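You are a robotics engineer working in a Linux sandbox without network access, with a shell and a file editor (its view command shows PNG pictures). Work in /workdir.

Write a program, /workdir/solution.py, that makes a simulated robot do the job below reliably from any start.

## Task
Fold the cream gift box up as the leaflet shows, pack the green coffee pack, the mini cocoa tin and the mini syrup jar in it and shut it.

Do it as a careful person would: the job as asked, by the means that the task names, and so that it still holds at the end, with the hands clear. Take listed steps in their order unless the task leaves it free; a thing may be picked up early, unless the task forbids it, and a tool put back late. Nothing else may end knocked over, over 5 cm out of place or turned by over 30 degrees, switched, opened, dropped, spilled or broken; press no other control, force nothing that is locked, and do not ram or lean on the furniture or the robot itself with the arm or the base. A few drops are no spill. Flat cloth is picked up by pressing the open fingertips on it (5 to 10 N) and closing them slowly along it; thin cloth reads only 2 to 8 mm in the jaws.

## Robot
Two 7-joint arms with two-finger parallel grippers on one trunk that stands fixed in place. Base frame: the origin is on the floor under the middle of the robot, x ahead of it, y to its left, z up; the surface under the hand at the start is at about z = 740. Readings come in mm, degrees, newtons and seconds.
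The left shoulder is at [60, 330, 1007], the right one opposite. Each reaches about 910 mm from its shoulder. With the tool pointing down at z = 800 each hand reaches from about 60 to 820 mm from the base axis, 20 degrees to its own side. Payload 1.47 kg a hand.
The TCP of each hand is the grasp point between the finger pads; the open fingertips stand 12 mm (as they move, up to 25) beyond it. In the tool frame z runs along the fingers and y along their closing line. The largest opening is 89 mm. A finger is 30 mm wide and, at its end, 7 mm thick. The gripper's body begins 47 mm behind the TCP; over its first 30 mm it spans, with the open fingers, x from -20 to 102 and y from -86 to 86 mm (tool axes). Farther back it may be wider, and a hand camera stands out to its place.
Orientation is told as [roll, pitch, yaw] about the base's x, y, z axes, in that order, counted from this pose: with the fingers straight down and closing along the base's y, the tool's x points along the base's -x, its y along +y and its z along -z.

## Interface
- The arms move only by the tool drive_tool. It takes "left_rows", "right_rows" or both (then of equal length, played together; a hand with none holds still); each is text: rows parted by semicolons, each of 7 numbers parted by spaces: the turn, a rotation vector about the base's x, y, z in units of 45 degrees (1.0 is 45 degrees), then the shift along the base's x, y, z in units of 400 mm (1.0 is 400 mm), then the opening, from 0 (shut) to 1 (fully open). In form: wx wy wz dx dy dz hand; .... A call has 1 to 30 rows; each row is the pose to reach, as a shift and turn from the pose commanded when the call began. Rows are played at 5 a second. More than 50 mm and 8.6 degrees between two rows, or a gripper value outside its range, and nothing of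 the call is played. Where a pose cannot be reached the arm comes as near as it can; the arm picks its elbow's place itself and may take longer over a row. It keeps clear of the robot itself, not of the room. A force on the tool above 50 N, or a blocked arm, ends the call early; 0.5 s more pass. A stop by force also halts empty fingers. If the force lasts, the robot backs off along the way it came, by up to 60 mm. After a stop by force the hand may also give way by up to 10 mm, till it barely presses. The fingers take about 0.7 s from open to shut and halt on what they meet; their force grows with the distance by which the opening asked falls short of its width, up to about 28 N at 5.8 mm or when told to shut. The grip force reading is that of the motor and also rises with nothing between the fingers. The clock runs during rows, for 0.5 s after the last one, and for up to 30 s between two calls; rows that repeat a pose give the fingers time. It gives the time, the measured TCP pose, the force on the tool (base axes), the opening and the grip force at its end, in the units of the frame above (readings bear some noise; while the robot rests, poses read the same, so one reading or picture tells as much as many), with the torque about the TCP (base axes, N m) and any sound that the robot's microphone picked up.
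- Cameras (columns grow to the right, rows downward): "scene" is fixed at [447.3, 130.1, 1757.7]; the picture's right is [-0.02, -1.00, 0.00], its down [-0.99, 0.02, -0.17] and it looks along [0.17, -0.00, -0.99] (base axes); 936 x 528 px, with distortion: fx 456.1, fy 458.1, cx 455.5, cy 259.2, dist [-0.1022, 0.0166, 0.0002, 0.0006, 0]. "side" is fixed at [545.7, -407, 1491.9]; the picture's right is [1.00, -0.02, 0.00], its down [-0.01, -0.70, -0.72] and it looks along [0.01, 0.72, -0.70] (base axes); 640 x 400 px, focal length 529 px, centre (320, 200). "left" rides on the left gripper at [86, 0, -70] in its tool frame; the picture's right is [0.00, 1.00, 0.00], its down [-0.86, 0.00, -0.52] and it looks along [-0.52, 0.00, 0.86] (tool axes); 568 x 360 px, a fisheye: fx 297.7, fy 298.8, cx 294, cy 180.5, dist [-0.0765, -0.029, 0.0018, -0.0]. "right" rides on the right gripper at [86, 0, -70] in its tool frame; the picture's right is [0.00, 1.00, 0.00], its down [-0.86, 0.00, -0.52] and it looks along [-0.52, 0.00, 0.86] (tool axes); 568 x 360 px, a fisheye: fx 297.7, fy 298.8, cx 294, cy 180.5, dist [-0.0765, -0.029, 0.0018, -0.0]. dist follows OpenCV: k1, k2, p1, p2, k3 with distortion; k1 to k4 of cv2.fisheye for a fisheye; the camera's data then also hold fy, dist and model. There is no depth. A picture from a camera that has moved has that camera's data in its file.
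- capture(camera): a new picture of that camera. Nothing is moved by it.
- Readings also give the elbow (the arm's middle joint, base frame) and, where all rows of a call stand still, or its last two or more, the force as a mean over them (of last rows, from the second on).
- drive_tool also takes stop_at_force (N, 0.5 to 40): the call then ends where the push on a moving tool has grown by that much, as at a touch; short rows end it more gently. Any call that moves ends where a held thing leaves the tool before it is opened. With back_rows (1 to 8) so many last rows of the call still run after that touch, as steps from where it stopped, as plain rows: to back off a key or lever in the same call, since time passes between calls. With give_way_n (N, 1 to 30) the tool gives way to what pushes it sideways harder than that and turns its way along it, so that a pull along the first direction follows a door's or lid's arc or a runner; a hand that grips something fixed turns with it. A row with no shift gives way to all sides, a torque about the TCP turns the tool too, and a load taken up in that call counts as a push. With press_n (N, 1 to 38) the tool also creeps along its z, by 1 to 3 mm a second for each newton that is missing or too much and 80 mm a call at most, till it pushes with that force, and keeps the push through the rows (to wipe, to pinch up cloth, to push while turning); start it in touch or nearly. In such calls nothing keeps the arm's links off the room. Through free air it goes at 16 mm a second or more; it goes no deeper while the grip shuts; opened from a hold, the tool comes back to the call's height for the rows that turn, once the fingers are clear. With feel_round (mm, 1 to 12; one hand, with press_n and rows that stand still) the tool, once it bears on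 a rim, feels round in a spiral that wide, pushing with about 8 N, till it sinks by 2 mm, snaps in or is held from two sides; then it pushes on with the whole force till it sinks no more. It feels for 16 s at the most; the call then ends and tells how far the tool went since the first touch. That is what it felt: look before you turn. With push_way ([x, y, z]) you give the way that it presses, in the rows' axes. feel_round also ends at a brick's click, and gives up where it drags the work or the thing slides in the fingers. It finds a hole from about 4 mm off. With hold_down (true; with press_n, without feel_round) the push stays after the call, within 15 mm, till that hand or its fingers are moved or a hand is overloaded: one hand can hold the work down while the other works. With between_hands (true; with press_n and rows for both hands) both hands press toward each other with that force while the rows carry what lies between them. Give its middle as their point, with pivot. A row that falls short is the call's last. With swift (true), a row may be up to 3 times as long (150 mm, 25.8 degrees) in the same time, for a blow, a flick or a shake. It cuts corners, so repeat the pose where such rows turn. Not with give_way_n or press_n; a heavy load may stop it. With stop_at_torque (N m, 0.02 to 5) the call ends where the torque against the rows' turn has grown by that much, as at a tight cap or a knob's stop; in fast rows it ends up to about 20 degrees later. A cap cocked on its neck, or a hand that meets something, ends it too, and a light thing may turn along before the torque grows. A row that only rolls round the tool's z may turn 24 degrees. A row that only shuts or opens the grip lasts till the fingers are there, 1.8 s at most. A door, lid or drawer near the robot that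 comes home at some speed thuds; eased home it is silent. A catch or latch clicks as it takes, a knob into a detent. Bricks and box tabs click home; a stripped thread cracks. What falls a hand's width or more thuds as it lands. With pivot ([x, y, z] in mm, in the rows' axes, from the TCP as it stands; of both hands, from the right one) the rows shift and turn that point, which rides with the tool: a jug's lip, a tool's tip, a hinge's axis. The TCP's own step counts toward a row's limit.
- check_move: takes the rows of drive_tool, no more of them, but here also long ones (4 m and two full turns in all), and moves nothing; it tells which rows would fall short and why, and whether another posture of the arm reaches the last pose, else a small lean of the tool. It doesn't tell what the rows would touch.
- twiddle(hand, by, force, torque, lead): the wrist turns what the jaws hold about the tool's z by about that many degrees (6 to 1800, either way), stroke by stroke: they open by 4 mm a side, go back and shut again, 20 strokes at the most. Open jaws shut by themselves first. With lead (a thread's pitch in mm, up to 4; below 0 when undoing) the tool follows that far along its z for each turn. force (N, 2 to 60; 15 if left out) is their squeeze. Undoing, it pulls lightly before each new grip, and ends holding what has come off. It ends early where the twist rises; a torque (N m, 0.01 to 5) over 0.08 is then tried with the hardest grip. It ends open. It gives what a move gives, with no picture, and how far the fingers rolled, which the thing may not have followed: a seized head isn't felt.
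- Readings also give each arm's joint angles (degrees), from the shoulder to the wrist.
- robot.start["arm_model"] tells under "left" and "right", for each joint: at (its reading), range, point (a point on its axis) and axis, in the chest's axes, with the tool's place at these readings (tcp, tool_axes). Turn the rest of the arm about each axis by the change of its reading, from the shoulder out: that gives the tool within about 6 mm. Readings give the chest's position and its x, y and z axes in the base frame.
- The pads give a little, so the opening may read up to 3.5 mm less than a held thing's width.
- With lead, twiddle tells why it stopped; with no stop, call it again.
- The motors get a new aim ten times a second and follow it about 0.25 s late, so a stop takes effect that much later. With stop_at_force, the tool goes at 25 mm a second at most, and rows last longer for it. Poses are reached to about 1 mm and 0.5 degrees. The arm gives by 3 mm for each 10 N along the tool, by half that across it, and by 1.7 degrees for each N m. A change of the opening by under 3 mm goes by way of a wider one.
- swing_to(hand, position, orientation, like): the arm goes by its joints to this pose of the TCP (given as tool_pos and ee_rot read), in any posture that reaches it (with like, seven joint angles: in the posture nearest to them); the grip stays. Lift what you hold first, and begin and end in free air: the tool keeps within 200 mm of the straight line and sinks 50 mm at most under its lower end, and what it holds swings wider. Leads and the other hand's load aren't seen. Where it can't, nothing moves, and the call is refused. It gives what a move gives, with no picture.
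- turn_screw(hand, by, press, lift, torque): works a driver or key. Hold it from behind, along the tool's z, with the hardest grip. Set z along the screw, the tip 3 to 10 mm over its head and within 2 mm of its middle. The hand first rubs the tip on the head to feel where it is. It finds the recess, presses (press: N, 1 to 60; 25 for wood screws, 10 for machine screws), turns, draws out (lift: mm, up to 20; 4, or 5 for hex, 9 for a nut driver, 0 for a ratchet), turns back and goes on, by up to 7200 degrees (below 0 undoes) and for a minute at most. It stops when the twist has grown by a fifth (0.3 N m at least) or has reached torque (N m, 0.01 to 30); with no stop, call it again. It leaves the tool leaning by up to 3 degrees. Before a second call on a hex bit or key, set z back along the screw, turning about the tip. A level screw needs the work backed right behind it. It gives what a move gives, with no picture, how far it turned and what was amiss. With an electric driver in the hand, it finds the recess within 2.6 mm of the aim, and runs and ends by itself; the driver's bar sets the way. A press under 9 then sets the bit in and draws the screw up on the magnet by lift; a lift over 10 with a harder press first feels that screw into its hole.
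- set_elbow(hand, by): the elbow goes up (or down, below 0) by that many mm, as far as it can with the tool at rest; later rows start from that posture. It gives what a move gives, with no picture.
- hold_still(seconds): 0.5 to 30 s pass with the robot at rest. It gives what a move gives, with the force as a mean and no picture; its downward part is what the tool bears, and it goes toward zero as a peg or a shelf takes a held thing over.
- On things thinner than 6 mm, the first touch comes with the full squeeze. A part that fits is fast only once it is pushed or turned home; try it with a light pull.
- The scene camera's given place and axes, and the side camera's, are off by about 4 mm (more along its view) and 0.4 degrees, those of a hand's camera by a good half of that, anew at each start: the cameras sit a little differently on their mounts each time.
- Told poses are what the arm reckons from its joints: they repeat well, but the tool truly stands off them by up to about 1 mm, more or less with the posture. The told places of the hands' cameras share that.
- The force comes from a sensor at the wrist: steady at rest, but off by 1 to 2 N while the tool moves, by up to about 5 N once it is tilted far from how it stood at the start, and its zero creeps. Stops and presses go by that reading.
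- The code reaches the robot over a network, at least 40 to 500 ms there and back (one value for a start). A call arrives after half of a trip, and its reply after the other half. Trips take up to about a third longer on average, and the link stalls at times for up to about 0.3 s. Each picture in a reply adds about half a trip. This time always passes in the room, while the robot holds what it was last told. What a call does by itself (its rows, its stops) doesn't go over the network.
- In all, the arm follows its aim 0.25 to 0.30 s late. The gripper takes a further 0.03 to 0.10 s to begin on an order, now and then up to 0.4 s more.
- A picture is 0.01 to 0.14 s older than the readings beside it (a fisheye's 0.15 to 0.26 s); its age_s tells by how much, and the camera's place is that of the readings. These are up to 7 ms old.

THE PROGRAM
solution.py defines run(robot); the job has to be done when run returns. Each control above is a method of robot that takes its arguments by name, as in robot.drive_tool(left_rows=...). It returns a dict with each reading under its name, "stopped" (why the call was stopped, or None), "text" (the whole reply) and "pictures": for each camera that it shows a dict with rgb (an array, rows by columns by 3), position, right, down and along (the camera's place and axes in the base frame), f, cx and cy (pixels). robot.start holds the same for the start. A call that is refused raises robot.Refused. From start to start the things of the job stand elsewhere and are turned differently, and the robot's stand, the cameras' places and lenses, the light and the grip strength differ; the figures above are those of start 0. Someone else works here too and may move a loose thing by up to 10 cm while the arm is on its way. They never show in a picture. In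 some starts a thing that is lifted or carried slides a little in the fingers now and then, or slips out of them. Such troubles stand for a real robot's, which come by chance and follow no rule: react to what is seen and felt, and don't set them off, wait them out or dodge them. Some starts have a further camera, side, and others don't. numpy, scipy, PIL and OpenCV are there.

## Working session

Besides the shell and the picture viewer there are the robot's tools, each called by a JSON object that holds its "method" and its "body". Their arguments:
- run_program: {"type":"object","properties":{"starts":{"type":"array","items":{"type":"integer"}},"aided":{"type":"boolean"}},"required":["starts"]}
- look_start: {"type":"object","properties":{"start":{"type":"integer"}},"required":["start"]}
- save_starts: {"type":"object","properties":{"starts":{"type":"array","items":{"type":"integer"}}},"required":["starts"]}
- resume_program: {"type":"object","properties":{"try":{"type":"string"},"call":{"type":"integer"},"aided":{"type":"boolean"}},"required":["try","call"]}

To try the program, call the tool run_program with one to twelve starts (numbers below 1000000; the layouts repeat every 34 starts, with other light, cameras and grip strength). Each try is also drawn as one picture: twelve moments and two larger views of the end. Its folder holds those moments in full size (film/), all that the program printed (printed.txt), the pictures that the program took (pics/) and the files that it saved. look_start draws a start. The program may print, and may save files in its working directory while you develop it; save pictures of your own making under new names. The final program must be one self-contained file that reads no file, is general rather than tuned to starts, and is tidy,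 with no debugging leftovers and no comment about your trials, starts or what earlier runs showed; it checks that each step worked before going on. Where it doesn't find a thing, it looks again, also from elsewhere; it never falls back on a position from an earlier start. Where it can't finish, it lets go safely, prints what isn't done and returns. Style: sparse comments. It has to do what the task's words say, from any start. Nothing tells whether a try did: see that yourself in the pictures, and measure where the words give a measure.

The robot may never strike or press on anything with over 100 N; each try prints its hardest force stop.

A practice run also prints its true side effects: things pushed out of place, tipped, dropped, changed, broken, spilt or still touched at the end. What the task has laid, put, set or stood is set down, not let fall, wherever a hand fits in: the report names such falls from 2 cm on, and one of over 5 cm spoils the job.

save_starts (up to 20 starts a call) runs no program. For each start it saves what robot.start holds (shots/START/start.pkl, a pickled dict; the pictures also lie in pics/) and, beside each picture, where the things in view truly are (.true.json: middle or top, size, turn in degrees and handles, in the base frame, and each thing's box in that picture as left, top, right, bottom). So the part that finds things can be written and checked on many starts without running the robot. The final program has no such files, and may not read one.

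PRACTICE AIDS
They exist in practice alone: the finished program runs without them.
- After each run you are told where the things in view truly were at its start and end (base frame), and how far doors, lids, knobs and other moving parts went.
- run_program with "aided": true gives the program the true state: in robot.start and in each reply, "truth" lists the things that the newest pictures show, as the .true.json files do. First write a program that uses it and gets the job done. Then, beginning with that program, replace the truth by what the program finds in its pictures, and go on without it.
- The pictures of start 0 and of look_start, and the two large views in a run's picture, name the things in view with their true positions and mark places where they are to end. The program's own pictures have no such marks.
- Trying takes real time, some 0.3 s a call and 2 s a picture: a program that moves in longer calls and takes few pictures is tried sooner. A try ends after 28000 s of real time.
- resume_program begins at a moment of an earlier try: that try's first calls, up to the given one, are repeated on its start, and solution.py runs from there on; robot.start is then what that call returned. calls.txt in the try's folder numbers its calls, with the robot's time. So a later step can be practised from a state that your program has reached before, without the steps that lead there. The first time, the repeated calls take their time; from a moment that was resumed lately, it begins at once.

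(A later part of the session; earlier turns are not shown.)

```bash
cd /workdir; ls; ls dev dev_ctx4 tmp | head -120; cat mk.sh last.sh; cat dev/core.py
```

```text
__pycache__
dev
dev_ctx4
last.sh
mk.sh
pics
runs
shots
solution.py
start0
tmp
dev:
core.py
eyes.py
opening.py
shim.py
site.py

dev_ctx4:
core.py
eyes.py
lib0.py
shim.py
steps.py

tmp:
a.png
an.py
b.png
cam.py
joints.txt
kin.py
lay.py
layouts.pkl
log.txt
m0.png
m1.png
m2.png
o0.png
o1.png
ov.py
run.new
run.txt
sim.py
summ.py
t.py
#!/bin/bash
cd /workdir; cat > tmp/run.new; [ -s tmp/run.new ] && cp tmp/run.new tmp/run.txt; cat dev/core.py dev/eyes.py dev/steps.py dev/shim.py tmp/run.txt > solution.py; python3 -m py_compile solution.py
#!/bin/bash
cd /workdir/runs; d=$(ls | sort -n | tail -1); echo $d; cd $d; cut -c1-${W:-260} log.txt | tail -${N:-80}; tail -5 printed.txt
rm -f /workdir/tmp/a.png; [ $# -gt 0 ] && python3 - "$@" <<'P'
import cv2,sys,numpy as np,os
ims=[]
for n in sys.argv[1:]:
    if not os.path.exists(n+'.png'): continue
    i=cv2.imread(n+'.png')
    if i.shape[0]==360: i=i[::-1,::-1]
    if i.shape[0]==528: i=i[100:400,230:710]
    i=cv2.resize(i,(640,400)).copy(); cv2.putText(i,n,(5,20),0,.7,(0,255,255),2); ims.append(i)
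if not ims: sys.exit()
c=2 if len(ims)<=4 else 3
while len(ims)%c: ims.append(ims[0]*0)
cv2.imwrite('/workdir/tmp/a.png',np.vstack([np.hstack(ims[k:k+c]) for k in range(0,len(ims),c)]))
P
true
import functools
import heapq
import itertools
import re

import cv2
import numpy as np
from scipy import ndimage, optimize
from scipy.spatial.transform import Rotation

X, Y, Z = np.eye(3)
DOWN = np.diag([-1., 1., -1.])
HANDS = ('left', 'right')
SIDE = {'left': 1, 'right': -1}
HAND = {1: 'left', -1: 'right'}
OTHER = {'left': 'right', 'right': 'left'}
TABLE = 740.
SPAN = 88.7
AMPLE = 24.


class Trouble(Exception):
    pass


class Slip(Trouble):
    pass


def unit(v):
    v = np.asarray(v, float)
    return v / np.linalg.norm(v)


def rot(axis, deg):
    return Rotation.from_rotvec(unit(axis) * np.radians(deg)).as_matrix()


def rotvec(R):
    return Rotation.from_matrix(R).as_rotvec()


def wrap(deg):
    return (deg + 180) % 360 - 180


def sin(deg):
    return np.sin(np.radians(deg))


def cos(deg):
    return np.cos(np.radians(deg))


def tool(fingers, camera):
    """Tool orientation from the way the fingers point and the side the camera is on."""
    z = unit(fingers)
    x = unit(camera - z * (camera @ z))
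    return np.stack([x, np.cross(z, x), z], 1)


def tip(gap, x=0., y=0.):
    """A point level with the fingertips, in the tool frame."""
    return np.array([x, y, np.interp(gap / SPAN, [0, .25, .5, .75, 1], [23.7, 24.6, 23.3, 19, 11.7])])


class Frame:
    def __init__(self, o, R):
        self.o, self.R = np.asarray(o, float), R

    @staticmethod
    def flat(x, y, yaw):
        return Frame([x, y, TABLE], rot(Z, yaw))

    @property
    def yaw(self):
        return np.degrees(np.arctan2(self.R[1, 0], self.R[0, 0]))

    def out(self, p):
        return self.o + np.asarray(p, float) @ self.R.T

    def into(self, p):
        return (np.asarray(p, float) - self.o) @ self.R

    def sub(self, p, R=np.eye(3)):
        return Frame(self.out(p), self.R @ R)

    def at(self, p, R, gap, point=None):
        """The pose (TCP, orientation, gap) that puts a point of the tool, by default its tip, at p."""
        R = self.R @ R
        return self.out(p) - R @ (tip(gap) if point is None else point), R, gap


WORLD = Frame(np.zeros(3), np.eye(3))


def shifted(pose, by, gap=None):
    return pose[0] + by, pose[1], pose[2] if gap is None else gap


def backed(pose, mm, gap=None):
    return shifted(pose, -mm * pose[1][:, 2], gap)


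def raised(pose, height):
    return shifted(pose, Z * max(0, TABLE + height - pose[0][2]))


def turned(pose, point, axis, deg):
    R = rot(axis, deg)
    return point + R @ (pose[0] - point), R @ pose[1], pose[2]


def between(a, b, k):
    turn = Rotation.from_rotvec(rotvec(b[1] @ a[1].T) * k).as_matrix()
    return a[0] + (b[0] - a[0]) * k, turn @ a[1], a[2] + (b[2] - a[2]) * k


def rows_needed(a, b, step, turn):
    return int(max(np.linalg.norm(b[0] - a[0]) / step, np.degrees(np.linalg.norm(rotvec(b[1] @ a[1].T))) / turn,
                   abs(b[2] - a[2]) / max(step, 4), 1e-3) - 1e-6) + 1


def dense(path, step, turn):
    out = []
    for a, b in zip(path, path[1:]):
        n = rows_needed(a, b, step, turn)
        out += [between(a, b, (k + 1) / n) for k in range(n)]
    return out


class Arm:
    RADII = np.array([56, 56, 58, 56, 52, 54, 50, 30, 46, 56, 54, 50, 50, 28, 24, 24, 24.])
    LINKS = 11
    HAND = np.array([[0, 0, -150], [-5, 0, -90], [86, 0, -70], [0, 40, -50], [0, -40, -50], [0, 0, 2.]])

    def __init__(self, model, chest, side):
        self.side = side
        self.axes = np.array([unit(a) for a in model['axis']])
        self.points = np.array(model['point']) + chest
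        self.zero = np.array(model['at'])
        self.tcp = np.array(model['tcp']) + chest
        self.R = Rotation.from_matrix(np.array(model['tool_axes']).T).as_matrix()
        self.low, self.high = np.array(model['range']).T
        self.K = np.array([np.cross(np.eye(3), a) for a in self.axes])
        self.KK = self.K @ self.K

    def fk(self, q):
        d = (q - self.zero)[:, None, None]
        R, t, P, A = np.eye(3), np.zeros(3), [], []
        for a, p, Q in zip(self.axes, self.points, np.eye(3) + sin(d) * self.K + (1 - cos(d)) * self.KK):
            P.append(R @ p + t)
            A.append(R @ a)
            R = R @ Q
            t = P[-1] - R @ p
        return R @ self.tcp + t, R @ self.R, np.array(P), np.array(A)

    def ik(self, q, p, R, tries=12):
        """Least joint motion from q, as the rows are played. Gives the joints, the miss and the free direction."""
        for _ in range(tries):
            t, Q, P, A = self.fk(q)
            D = R @ Q.T
            e = np.r_[(p - t) / 300, D[2, 1] - D[1, 2], D[0, 2] - D[2, 0], D[1, 0] - D[0, 1]] * [1, 1, 1, .5, .5, .5]
            J = np.vstack([np.cross(A, t - P).T / 300, A.T])
            if np.abs(e).max() < 2e-3:
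                break
            d = J.T @ np.linalg.solve(J @ J.T + 1e-4 * np.eye(6), e)
            q = q + np.degrees(d * min(1, .3 / np.abs(d).max()))
        return q, np.abs(e).max() * 300, J

    def postures(self, p, R):
        """Postures that reach a pose: elbow up, then swung round to either side."""
        sign = np.sign(self.axes[0, 2])
        w = p - R[:, 2] * 247 - self.points[0]
        q = np.array([sign * np.degrees(np.arctan2(w[1], w[0])), 20, 0, 100, 0, 60, 0])
        for pose in dense([(*self.fk(q)[:2], 0), (p, R, 0)], 60, 20):
            q, miss, J = self.ik(q, *pose[:2])
        found = [q]
        for way in (1, -1):
            q, last = found[0], way * np.array([1., 0, -1, 0, 0, 0, 0])
            for k in range(10):
                free = np.linalg.svd(self.ik(q, p, R)[2])[2][-1]
                last = free * np.sign(free @ last)
                q = self.ik(q + 14 * last, p, R)[0]
                found += [q] * (k % 2)
        return [wrap(q) for q in found] if miss < 2 else []

    def spheres(self, q):
        """The links as spheres; the housings of elbow and wrist stand out to the arm's own side."""
        t, R, P, A = self.fk(q)
        upper, fore = P[3] - P[1], A[4] * ((P[3] - P[5]) @ A[4])
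        elbow, wrist = self.side * A[3], self.side * A[5]
        return np.array([P[1] + .35 * upper + 20 * elbow, P[1] + .7 * upper, P[3], P[3] + 68 * elbow,
                         P[5] + fore + 50 * elbow, P[5] + .75 * fore + 10 * elbow, P[5] + .48 * fore,
                         P[5] + .22 * fore + 70 * wrist, P[5] + 58 * wrist, P[5], t - 235 * R[:, 2],
                         *(t + self.HAND @ R.T)])


class Plan:
    """A way to the start of a path: rows out, perhaps a swing of the joints, and rows back."""

    def __init__(self, least, cost, path, first, out, swing=None, back=()):
        self.least, self.score, self.path, self.first = least, min(least, 40) - cost, path, first
        self.out, self.swing, self.back, self.number = out, swing, back, 0


class Rig:
    def __init__(self, robot):
        self.robot, self.reply = robot, robot.start
        chest = np.array(robot.start['chest position'])
        self.arm = {h: Arm(robot.start['arm_model'][h], chest, SIDE[h]) for h in HANDS}
        self.cmd = {h: (*self.pose(h), min(self.gap(h), SPAN)) for h in HANDS}
        self.wall, self.leaflet, self.solids, self.others = np.inf, None, [], None
        self.clicks, self.laden = 0, False

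    def pose(self, h):
        R = Rotation.from_euler('xyz', self.reply[h + '_ee_rot'], degrees=True).as_matrix() @ DOWN
        return np.array(self.reply[h + '_tool_pos'], float), R

    def point(self, h, point):
        p, R = self.pose(h)
        return p + R @ point

    def gap(self, h):
        return self.reply[h + '_finger_gap']

    def force(self, h):
        return np.array(self.reply[h + '_force'], float)

    def joints(self, h):
        return np.array(self.reply[h + '_joint angles'], float)

    def play(self, paths, step=45., turn=8.):
        """Moves one hand, or both in step, through lists of poses."""
        paths = {h: [self.cmd[h]] + list(path) for h, path in paths.items()}
        rows = {h: [] for h in paths}
        for i in range(max(map(len, paths.values())) - 1):
            legs = {h: (p[min(i, len(p) - 1)], p[min(i + 1, len(p) - 1)]) for h, p in paths.items()}
            n = max(rows_needed(*leg, step, turn) for leg in legs.values())
            for h, leg in legs.items():
                rows[h] += [between(*leg, (k + 1) / n) for k in range(n)]
        if not rows[h]:
            return
        for i in range(0, len(rows[h]), 30):
            part = {h: r[i:i + 30] for h, r in rows.items()}
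            for h, r in part.items():
                self.guard(h, r)
            self.reply = self.robot.drive_tool(**{h + '_rows': self.text(h, r) for h, r in part.items()})
            self.clicks += 'click' in str(self.reply.get('heard'))
            stopped = self.reply['stopped']
            short = any(np.linalg.norm(self.pose(h)[0] - r[-1][0]) > 22 for h, r in part.items())
            for h, r in part.items():
                self.cmd[h] = (*self.pose(h), r[-1][2]) if stopped or short else r[-1]
            if stopped and 'left the tool' in stopped:
                if self.laden:
                    raise Slip('the load slipped out of the fingers')
                # Card that gives way in the jaws reads like a lost load.
                done = i + int((re.findall(r'row (\d+)', stopped) or [len(part[h])])[0])
                return self.play({h: r[max(done - 2, 0):] for h, r in rows.items()}, step, turn)
            if stopped or short:
                raise Trouble('a move was stopped: ' + (stopped or 'the hand fell short'))

    def guard(self, h, rows):
        q, arm = self.joints(h), self.arm[h]
        limit = max(self.wall, (arm.spheres(q)[:, 1] + arm.RADII).max()) + 6
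        for pose in rows:
            q = arm.ik(q, *pose[:2])[0]
            if (arm.spheres(q)[:, 1] + arm.RADII).max() > limit:
                raise Trouble('the %s arm would meet the wall' % h)

    def text(self, h, rows):
        p0, R0, _ = self.cmd[h]
        return ';'.join(' '.join('%.5f' % v for v in (*np.degrees(rotvec(R @ R0.T)) / 45, *(p - p0) / 400,
                                                      np.clip(gap / SPAN, 0, 1))) for p, R, gap in rows)

    def go(self, h, *path, **options):
        return self.play({h: path}, **options)

    def move(self, h, by, **options):
        return self.go(h, shifted(self.cmd[h], by), **options)

    def grip(self, h, gap):
        self.cmd[h] = shifted(self.cmd[h], 0, gap)
        self.go(h, self.cmd[h])
        return self.gap(h)

    def clasp(self, h, least, most):
        """Shuts the fingers and tells whether they hold something of the right thickness."""
        return least < self.grip(h, 0) < most

    def feel(self, h, way, force, far, step):
        """Steps along a direction until the push, read at rest, has grown by force."""
        rest = self.force(h)
        for _ in range(int(far / step) + 1):
            self.move(h, way * step)
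            push = (rest - self.force(h)) @ way
            if push >= force:
                return push
        return None

    def press(self, h, force):
        """Bears down on what lies just under the hand, with no sideways load."""
        rest = self.force(h)
        if self.feel(h, -Z, 3, 12, 2.) is None:
            raise Trouble('nothing to press on')
        for _ in range(5):
            f = self.force(h) - rest
            if abs(f[2] - force) < 3.5 and np.hypot(*f[:2]) < 3:
                break
            self.move(h, np.clip([f[0] / 2.2, f[1] / 2.2, (f[2] - force) / 2.6], -5, 5), step=2.5)

    def from_leaflet(self, points):
        x, y, z = np.moveaxis(self.leaflet.into(points), -1, 0)
        return np.maximum.reduce([.48 * z - .88 * x, z - 270, np.abs(y) - 215])

    def room(self, h, q, transit=False):
        """The least clearance (mm) of a posture from joint limits, the room and the other arm; in transit, the work too."""
        arm = self.arm[h]
        c, r, n = arm.spheres(q), arm.RADII, arm.LINKS
        apart = np.linalg.norm(c[:, None] - self.others[:, None], axis=3) - r[:, None] - r - 20
        apart[:, n:, n:] += 35 if transit else 60
        gaps = [3 * np.minimum(q - arm.low, arm.high - q), self.wall - c[:, 1] - r, c[:n, 2] - r[:n] - TABLE, apart]
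        if self.leaflet:
            gaps.append(self.from_leaflet(c) - r)
        if transit:
            gaps.append(c[:, 2] - r - TABLE - 25)
            for frame, low, high in self.solids:
                p = frame.into(c)
                gaps.append(np.linalg.norm(p - np.clip(p, low, high), axis=1) - r + 10)
        return min(g.min() for g in gaps)

    def rehearse(self, h, q, path, transit=False, floor=-499):
        """The least clearance along a path of poses played from a posture, and the posture at its end."""
        least = np.inf
        for pose in dense(path, 45, 15):
            q, miss, _ = self.arm[h].ik(q, *pose[:2])
            # Near a singular shoulder or wrist there is no telling which way the arm turns.
            regular = 3 * np.hypot(q[[1, 5]], (np.abs(q[[2, 4]]) - 90) / 2).min() - 30
            least = min(least, regular, self.room(h, q, transit) if miss < 2 else -500)
            if least < floor:
                break
        return least, q

    def high(self, h, pose):
        """A pose of the same orientation above everything on the table, on the hand's own side."""
        wrist = pose[0] - 200 * pose[1][:, 2]
        wrist[0] = np.clip(wrist[0], 280, 430)
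        wrist[1] = np.clip(wrist[1], 170, min(330, self.wall - 190)) if h == 'left' else np.clip(wrist[1], -380, -170)
        p = wrist + 200 * pose[1][:, 2]
        p[2] = max(p[2], TABLE + 260)
        return p, pose[1], pose[2]

    def plan(self, h, path):
        """The best way to the first pose of a path, for the sake of the whole path."""
        now, plans = self.cmd[h], []

        def best():
            return max(plans, key=lambda plan: plan.score)

        for cost, clear in enumerate((110, 180, 260)):
            over = [raised(now, clear), raised(path[0], clear)]
            a, q = self.rehearse(h, self.joints(h), [now, over[0]])
            b, q = self.rehearse(h, q, over, True)
            c, q = self.rehearse(h, q, over[1:] + path[:1])
            plans.append(Plan(min(a, b, c, self.rehearse(h, q, path)[0]), 2 * cost, path, q, over + path[:1]))
            if best().score > AMPLE:
                return best()
        exits = []
        for way in ([raised(now, 180)], [raised(now, 270)], [raised(backed(now, 70), 220)], [raised(now, 180), self.high(h, now)]):
            a, q = self.rehearse(h, self.joints(h), [now, way[0]])
            b, q = self.rehearse(h, q, way, True)
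            exits.append((min(a, b), q, way))
        for way in ([raised(path[0], 180)], [raised(path[0], 270)], [self.high(h, path[0]), raised(path[0], 180)]):
            for end in self.arm[h].postures(*way[0][:2]):
                floor = best().score + 5
                b, first = self.rehearse(h, end, way[:1] + way, True, floor)
                if b > floor:
                    c, first = self.rehearse(h, first, way[-1:] + path[:1], False, floor)
                    b = min(b, c, self.rehearse(h, first, path, False, floor)[0] if c > floor else c)
                for a, q, out in exits:
                    cost = 5 + .06 * np.abs(end - q)[:6].max() + len(way) + len(out)
                    if min(a, b, 40) - cost > best().score:
                        swung = min(self.room(h, q + k * (end - q), True) for k in np.linspace(.1, .9, 9))
                        plans.append(Plan(min(a, b, swung), cost, path, first, out, (way[0], end), way[1:] + path[:1]))
        return best()

    def mind(self, h, plan=None):
        """Notes the room that an arm takes up: as it stands, or all along the path of a plan."""
        arm, postures = self.arm[h], [plan.first if plan else self.joints(h)]
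        for pose in dense(plan.path if plan else [], 45, 15):
            postures.append(arm.ik(postures[-1], *pose[:2])[0])
        self.others = np.array([arm.spheres(q) for q in postures])

    def choose(self, h, paths, beside=None):
        """The plan for whichever path suits the arm best; the first with ample room will do."""
        self.mind(OTHER[h], beside)
        plans = []
        for number, path in enumerate(paths):
            plans.append(self.plan(h, path))
            plans[-1].number = number
            if plans[-1].least > AMPLE:
                break
        return max(plans, key=lambda plan: plan.score)

    def follow(self, h, plan):
        note(self, 'plan %d least %.0f%s' % (plan.number, plan.least, ' swing' * bool(plan.swing)), h)
        if plan.least < 0:
            raise Trouble('the %s arm has no room for its next move' % h)
        self.go(h, *plan.out)
        if plan.swing:
            self.swing(h, *plan.swing)
            self.go(h, *plan.back)
        return plan

    def enter(self, h, *paths, beside=None):
        """Brings the hand to the first pose of one of these paths."""
        return self.follow(h, self.choose(h, paths, beside))

    def swing(self, h, pose, q):
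        angles = Rotation.from_matrix(pose[1] @ DOWN.T).as_euler('xyz', degrees=True)
        self.reply = self.robot.swing_to(hand=h, position=pose[0].tolist(), orientation=angles.tolist(), like=q.tolist())
        self.cmd[h] = (pose[0], pose[1], self.cmd[h][2])
        if self.reply['stopped']:
            self.cmd[h] = (*self.pose(h), self.cmd[h][2])
            raise Trouble('a swing was stopped: ' + self.reply['stopped'])
```

```bash
cd /workdir; cat dev/eyes.py
```

```text
# The blank, in the frame of its base: x toward the lid, y to the left. Hinges lie at half the card's thickness.
CARD, HALF_DEPTH, HALF_WIDTH, HEIGHT = 2.6, 51.4, 93.2, 51.1
EAR_HINGE, LID, WING_HINGE = 90., 99.7, 82.


def mirrored(half):
    return half + [(x, -y) for x, y in half[::-1]]


def panels():
    """Name, parent, hinge point, hinge axis and outline of each panel of the flat blank."""
    top = HALF_DEPTH + HEIGHT
    yield 'base', None, (0, 0), X, mirrored([(-52, 93.2), (52, 93.2)])
    yield 'front', 'base', (-HALF_DEPTH, 0), Y, mirrored([(-91, 3), (-94, 8), (-102, 11), (-102, 91), (-51, 91)])
    yield 'back', 'base', (HALF_DEPTH, 0), -Y, mirrored([(51, 90), (top, 90)])
    yield 'lid', 'back', (top, 0), -Y, mirrored([(top, 82), (top + LID, 82)])
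    yield 'tuck', 'lid', (top + LID, 0), -Y, mirrored([(202, 77), (227, 77), (237, 74.3), (244.3, 67), (247, 57)])
    for side, hand in HAND.items():
        for name, parent, hinge, outline in (
                ('front ear', 'front', EAR_HINGE, [(-54, 90), (-54, 138), (-85, 138), (-99, 114), (-100, 90)]),
                ('back ear', 'back', EAR_HINGE, [(54, 90), (54, 138), (85, 138), (99, 114), (100, 90)]),
                ('wall', 'base', HALF_WIDTH, [(-52.5, 93), (-52.5, 144.3), (52.5, 144.3), (52.5, 93)]),
                ('rim', hand + ' wall', 144.3, [(-52, 144), (-49, 151.1), (49, 151.1), (52, 144)]),
                ('inner wall', hand + ' rim', 151.1, [(-49, 151), (-46, 201.5), (46, 201.5), (49, 151)]),
                ('wing', 'lid', WING_HINGE, [(106, 82), (110, 95), (120, 105), (150, 124), (181, 124), (196, 82)])):
            yield hand + ' ' + name, parent, (0, side * hinge), side * X, [(x, side * y) for x, y in outline]


def card_shape(angles=None, unsure=()):
    """The faces of the box with its creases at these angles, each with whether its place can be trusted."""
    placed, faces = {None: WORLD}, []
    for name, parent, hinge, axis, outline in panels():
        kind, hinge = name.removeprefix('left ').removeprefix('right '), np.array([*hinge, CARD / 2])
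        turn = rot(axis, (angles or {}).get(kind, 0))
        placed[name] = placed[parent].sub(hinge - turn @ hinge, turn)
        faces += [(placed[name].out([(x, y, z) for x, y in outline]), kind not in unsure) for z in (0, CARD)]
    return faces


def prism(outline, height):
    low, high = (np.array([(x, y, z) for x, y in outline], float) for z in (0, height))
    sides = [np.array([low[k - 1], low[k], high[k], high[k - 1]]) for k in range(len(low))]
    return [(face, True) for face in [low, high] + sides]


def ring(face, step):
    """Points along the edges of a face, and the way each edge runs."""
    points, ways = [], []
    for a, b in zip(face, np.roll(face, -1, 0)):
        n = int(np.linalg.norm(b - a) / step) + 1
        points += [a + (b - a) * (k + .5) / n for k in range(n)]
        ways += [unit(b - a)] * n
    return np.array(points), np.array(ways)


def yellowness(rgb):
    """Low on the blue table and higher on everything that lies on it, in light and shade alike."""
    level = np.log(rgb + 6)
    return (level[..., 0] + level[..., 1]) / 2 - level[..., 2]


class View:
    """A picture. The mount is the camera's error: a shift (mm) and a turn (degrees) in its own axes."""

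    def __init__(self, picture, mount):
        self.data, self.mount = picture, mount
        self.rgb = picture['rgb'].astype(np.float32)
        self.told = Frame(picture['position'], np.stack([picture[k] for k in ('right', 'down', 'along')], 1))

    def pixels(self, points):
        camera = self.told.sub(self.mount[:3], Rotation.from_rotvec(np.radians(self.mount[3:])).as_matrix())
        x, y, z = np.moveaxis(camera.into(points), -1, 0)
        k = self.data.get('dist', np.zeros(5))
        off = np.hypot(x, y) + 1e-9
        if self.data.get('model') == 'fisheye':
            r = np.minimum(np.arctan2(off, z), 1.3)
            gain = r * np.polyval([*k[3::-1], 1], r * r) / off
            x, y = x * gain, y * gain
        else:
            z = np.maximum(z, off / 1.7)
            x, y, r2 = x / z, y / z, (off / z) ** 2
            gain = np.polyval([k[4], k[1], k[0], 1], r2)
            x, y = (x * gain + 2 * k[2] * x * y + k[3] * (r2 + 2 * x * x), y * gain + 2 * k[3] * x * y + k[2] * (r2 + 2 * y * y))
        f = self.data['f']
        return np.stack([f * x + self.data['cx'], self.data.get('fy', f) * y + self.data['cy']], -1)

    def read(self, pixels, image=None):
        """The values at a two-dimensional array of pixels; NaN outside the picture."""
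        image = self.rgb if image is None else image
        return cv2.remap(image, pixels.astype(np.float32), None, cv2.INTER_LINEAR, borderValue=(np.nan,) * 4)

    def cover(self, faces, frame):
        mask = np.zeros(self.rgb.shape[:2], np.uint8)
        for face, _ in faces:
            corners = np.concatenate([np.linspace(a, b, 5)[:-1] for a, b in zip(face, np.roll(face, -1, 0))])
            cv2.fillPoly(mask, [(self.pixels(frame.out(corners)) * 16).astype(np.int32)], 1, shift=4)
        return mask.astype(np.float32)

    def contour(self, faces, frame):
        """The points of the trusted faces that lie on the silhouette, their pixels and the outward normals there."""
        points, ways = (np.concatenate(k) for k in zip(*[ring(face, 6) for face, sure in faces if sure]))
        at = self.pixels(frame.out(points))
        way = self.pixels(frame.out(points + ways)) - at
        normal = way[:, ::-1] * [1, -1] / (np.linalg.norm(way, axis=1, keepdims=True) + 1e-9)
        covered = self.read(at[:, None] + normal[:, None] * np.array([-3, -1.2, 1.2, 3])[:, None], self.cover(faces, frame))
        behind, ahead = covered[:, :2].mean(1), covered[:, 2:].mean(1)
        keep = np.abs(behind - ahead) > .85
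        return points[keep], at[keep], (normal * np.sign(behind - ahead)[:, None])[keep]

    def edges(self, faces, frame, reach):
        """Where the silhouette's points truly meet the table, within reach (mm); and how many were looked for."""
        points, at, normal = self.contour(faces, frame)
        if not len(points):
            return points, at, normal, 0
        n = int(reach * self.data['f'] / np.linalg.norm(self.told.o - frame.o)) + 2
        steps = np.arange(-n - 4, n + 5)
        rgb = self.read(at[:, None] + normal[:, None] * steps[:, None])
        yellow = ndimage.uniform_filter1d(np.nan_to_num(yellowness(rgb), nan=9), 3)
        inside, outside = yellow[:, 1:-7], yellow[:, 7:-1]
        table = np.percentile(outside.min(1), 25)
        fall = np.where((outside < table + .25) & (inside < 3), np.minimum(inside - outside, .5), 0)
        linear = np.nan_to_num(rgb[..., :2].mean(-1) - np.exp(table) * rgb[..., 2])
        slope = np.maximum(linear[:, 3:-5] - linear[:, 5:-3], 0) * (fall > .22)
        best = np.argmax(fall * (1 + slope / (slope.max(1, keepdims=True) + 1)) - .1 * np.abs(steps[4:-4]) / n, 1)
        weight = slope ** 2 * (np.abs(np.arange(2 * n + 1) - best[:, None]) <= 2)
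        found = weight.sum(1) > 0
        shift = weight @ steps[4:-4] / (weight.sum(1) + 1e-9)
        return points[found], (at + normal * shift[:, None])[found], normal[found], len(points)


def fit(views, faces, frame, reach=12., calibrate=False):
    """Lays a shape's silhouette on the pictures. Gives its frame and the share of the silhouette that was met."""
    mounts = list({id(view.mount): view.mount for view in views}.values()) if calibrate else []
    doubt = np.tile([3, 3, 3, .3, .3, .3], len(mounts))
    for far in (reach, reach / 2, 3, 2):
        seen = [view.edges(faces, frame, far) for view in views]

        def misses(x):
            for mount, value in zip(mounts, x[3:].reshape(-1, 6)):
                mount[:] = value
            pose = Frame.flat(*x[:3])
            return np.concatenate([((view.pixels(pose.out(points)) - at) * normal).sum(1)
                                   for view, (points, at, normal, _) in zip(views, seen)])

        def cost(x):
            e = misses(x) / (.5 + far / 6)
            return np.r_[np.sign(e) * np.sqrt(np.log1p(e * e)), (x[:3] - start[:3]) / 4, 2 * x[3:] / doubt]

        start = np.concatenate([frame.o[:2], [frame.yaw], *mounts])
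        x = optimize.least_squares(cost, start, max_nfev=15).x
        frame, e = Frame.flat(*x[:3]), misses(x)
    return frame, (np.abs(e) < 1.5).sum() / max(sum(k[3] for k in seen), 1)


class Chart:
    """A picture redrawn on a level plane: rows run along x, columns along y."""
    CELL = 3.
    CORNER = np.array([120., -420.])
    POINTS = CORNER + CELL * np.moveaxis(np.mgrid[:380, :380], 0, -1)

    def __init__(self, view, height=0.):
        self.view = view
        self.pixels = view.pixels(np.dstack([self.POINTS, np.full(self.POINTS.shape[:2], TABLE + height)]))
        self.rgb = view.read(self.pixels, cv2.GaussianBlur(view.rgb, (0, 0), .7))
        yellow, red = yellowness(self.rgb), np.log((self.rgb[..., 0] + 6) / (self.rgb[..., 1] + 6))
        lit = np.where(self.rgb.max(-1) > 25, yellow, np.nan)[70:260, 130:330]
        table = yellow < np.nanpercentile(lit, 8) + .1
        self.yellow, self.red = yellow - np.median(yellow[table]), red - np.median(red[table])
        self.blue = self.yellow < .14

    def edges(self):
        """The blue table's front, right and left edge."""
        blue = ndimage.binary_opening(self.blue, iterations=3)
        rows, columns = (np.flatnonzero(blue.sum(axis) > 25) for axis in (1, 0))
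        return (*self.POINTS[rows[0], columns[0]] - self.CELL / 2, self.POINTS[0, columns[-1], 1])

    def within(self, front, right, left, depth):
        x, y = np.moveaxis(self.POINTS, -1, 0)
        return (x > front) & (x < front + depth) & (y > right) & (y < left)

    def shadow(self, faces, frame):
        """The cells that a shape hides, with a margin."""
        return ndimage.binary_dilation(self.view.read(self.pixels, self.view.cover(faces, frame)) > .5, iterations=4)

    def leaflet(self, allowed):
        """The middle of the leaflet's foot, with x running away from it."""
        labels, _ = ndimage.label(ndimage.binary_opening(~self.blue & allowed, iterations=5))
        far = labels[np.flatnonzero(allowed.any(1))[-8]]
        if not far.any():
            return None
        hull = cv2.convexHull(self.POINTS[labels == np.bincount(far[far > 0]).argmax()].astype(np.float32))[:, 0]
        sides = [(a, b) for a, b in zip(hull, np.roll(hull, -1, 0)) if a[1] - b[1] > 2 * abs(a[0] - b[0])]
        a, b = max(sides, key=lambda side: side[0][1] - side[1][1])
        foot = Frame.flat(*a, np.degrees(np.arctan2(b[0] - a[0], a[1] - b[1])))
        x, y, _ = foot.into(np.c_[hull, np.full(len(hull), TABLE)]).T
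        return foot.sub([0, (y[x < 25].min() + y[x < 25].max()) / 2, 0])

    def spot(self, item, allowed):
        """Where the most of an item's colour lies amid blue, if there is enough of it."""
        colour = ndimage.uniform_filter((item.colour(self.yellow, self.red) & allowed).astype(float), 13)
        blue = self.blue.astype(float)
        around = (ndimage.uniform_filter(blue, 37) * 37 ** 2 - ndimage.uniform_filter(blue, 25) * 25 ** 2) / (37 ** 2 - 25 ** 2)
        score = ndimage.gaussian_filter(colour, 3) * (around > .3)
        return self.POINTS[np.unravel_index(score.argmax(), score.shape)] if score.max() > item.share else None

    def search(self, faces, near, yaws, allowed):
        """The frame at which a shape's silhouette best parts something from the table."""
        image = np.nan_to_num(np.clip(self.yellow - .25, -.2, .2)).astype(np.float32)
        cell, best = np.round((near - self.CORNER) / self.CELL).astype(int), (-np.inf, None)
        half = int(max(np.abs(face).max() for face, _ in faces) * 1.25 / self.CELL) + 6
        patch = np.dstack([self.POINTS[tuple(cell)] + self.CELL * np.moveaxis(np.mgrid[-half:half + 1, -half:half + 1], 0, -1),
                           np.full((2 * half + 1,) * 2, TABLE)])
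        padded, pixels = np.pad(image, half), self.view.pixels(patch)
        for yaw in yaws:
            mask = np.nan_to_num(self.view.read(pixels, self.view.cover(faces, Frame.flat(*self.POINTS[tuple(cell)], yaw))))
            score = cv2.matchTemplate(padded, mask - cv2.GaussianBlur(mask, (0, 0), 4), cv2.TM_CCORR) * allowed
            if score.max() > best[0]:
                best = score.max(), Frame.flat(*self.POINTS[np.unravel_index(score.argmax(), score.shape)], yaw)
        return best[1]


class Item:
    """Something to pack: its size, its place in the box and its colour against the table's."""

    def __init__(self, name, size, slot, share, colour):
        self.name, self.size, self.slot, self.share, self.colour = name, size, slot, share, colour
        self.round = size[0] == size[1]
        self.radius = size[0] / 2 if self.round else np.hypot(*size[:2]) / 2
        self.frame, self.packed = None, False
        corners = [(cos(a), sin(a)) for a in range(0, 360, 20)] if self.round else [(1, 1), (-1, 1), (-1, -1), (1, -1)]
        self.faces = prism(np.array(corners) * size[:2] / 2, size[2])


def goods():
    return [Item('coffee pack', (75, 42, 32), (4, 46), .3, lambda yellow, red: (yellow > .2) & (red < .2 * yellow)),
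            Item('cocoa tin', (44, 44, 37), (21, -8), .07, lambda yellow, red: (red > .4) & (red > .8 * yellow)),
            Item('syrup jar', (40, 40, 40), (-15, -47), .25, lambda yellow, red: (yellow > .68) & (red < .58 * yellow))]
```

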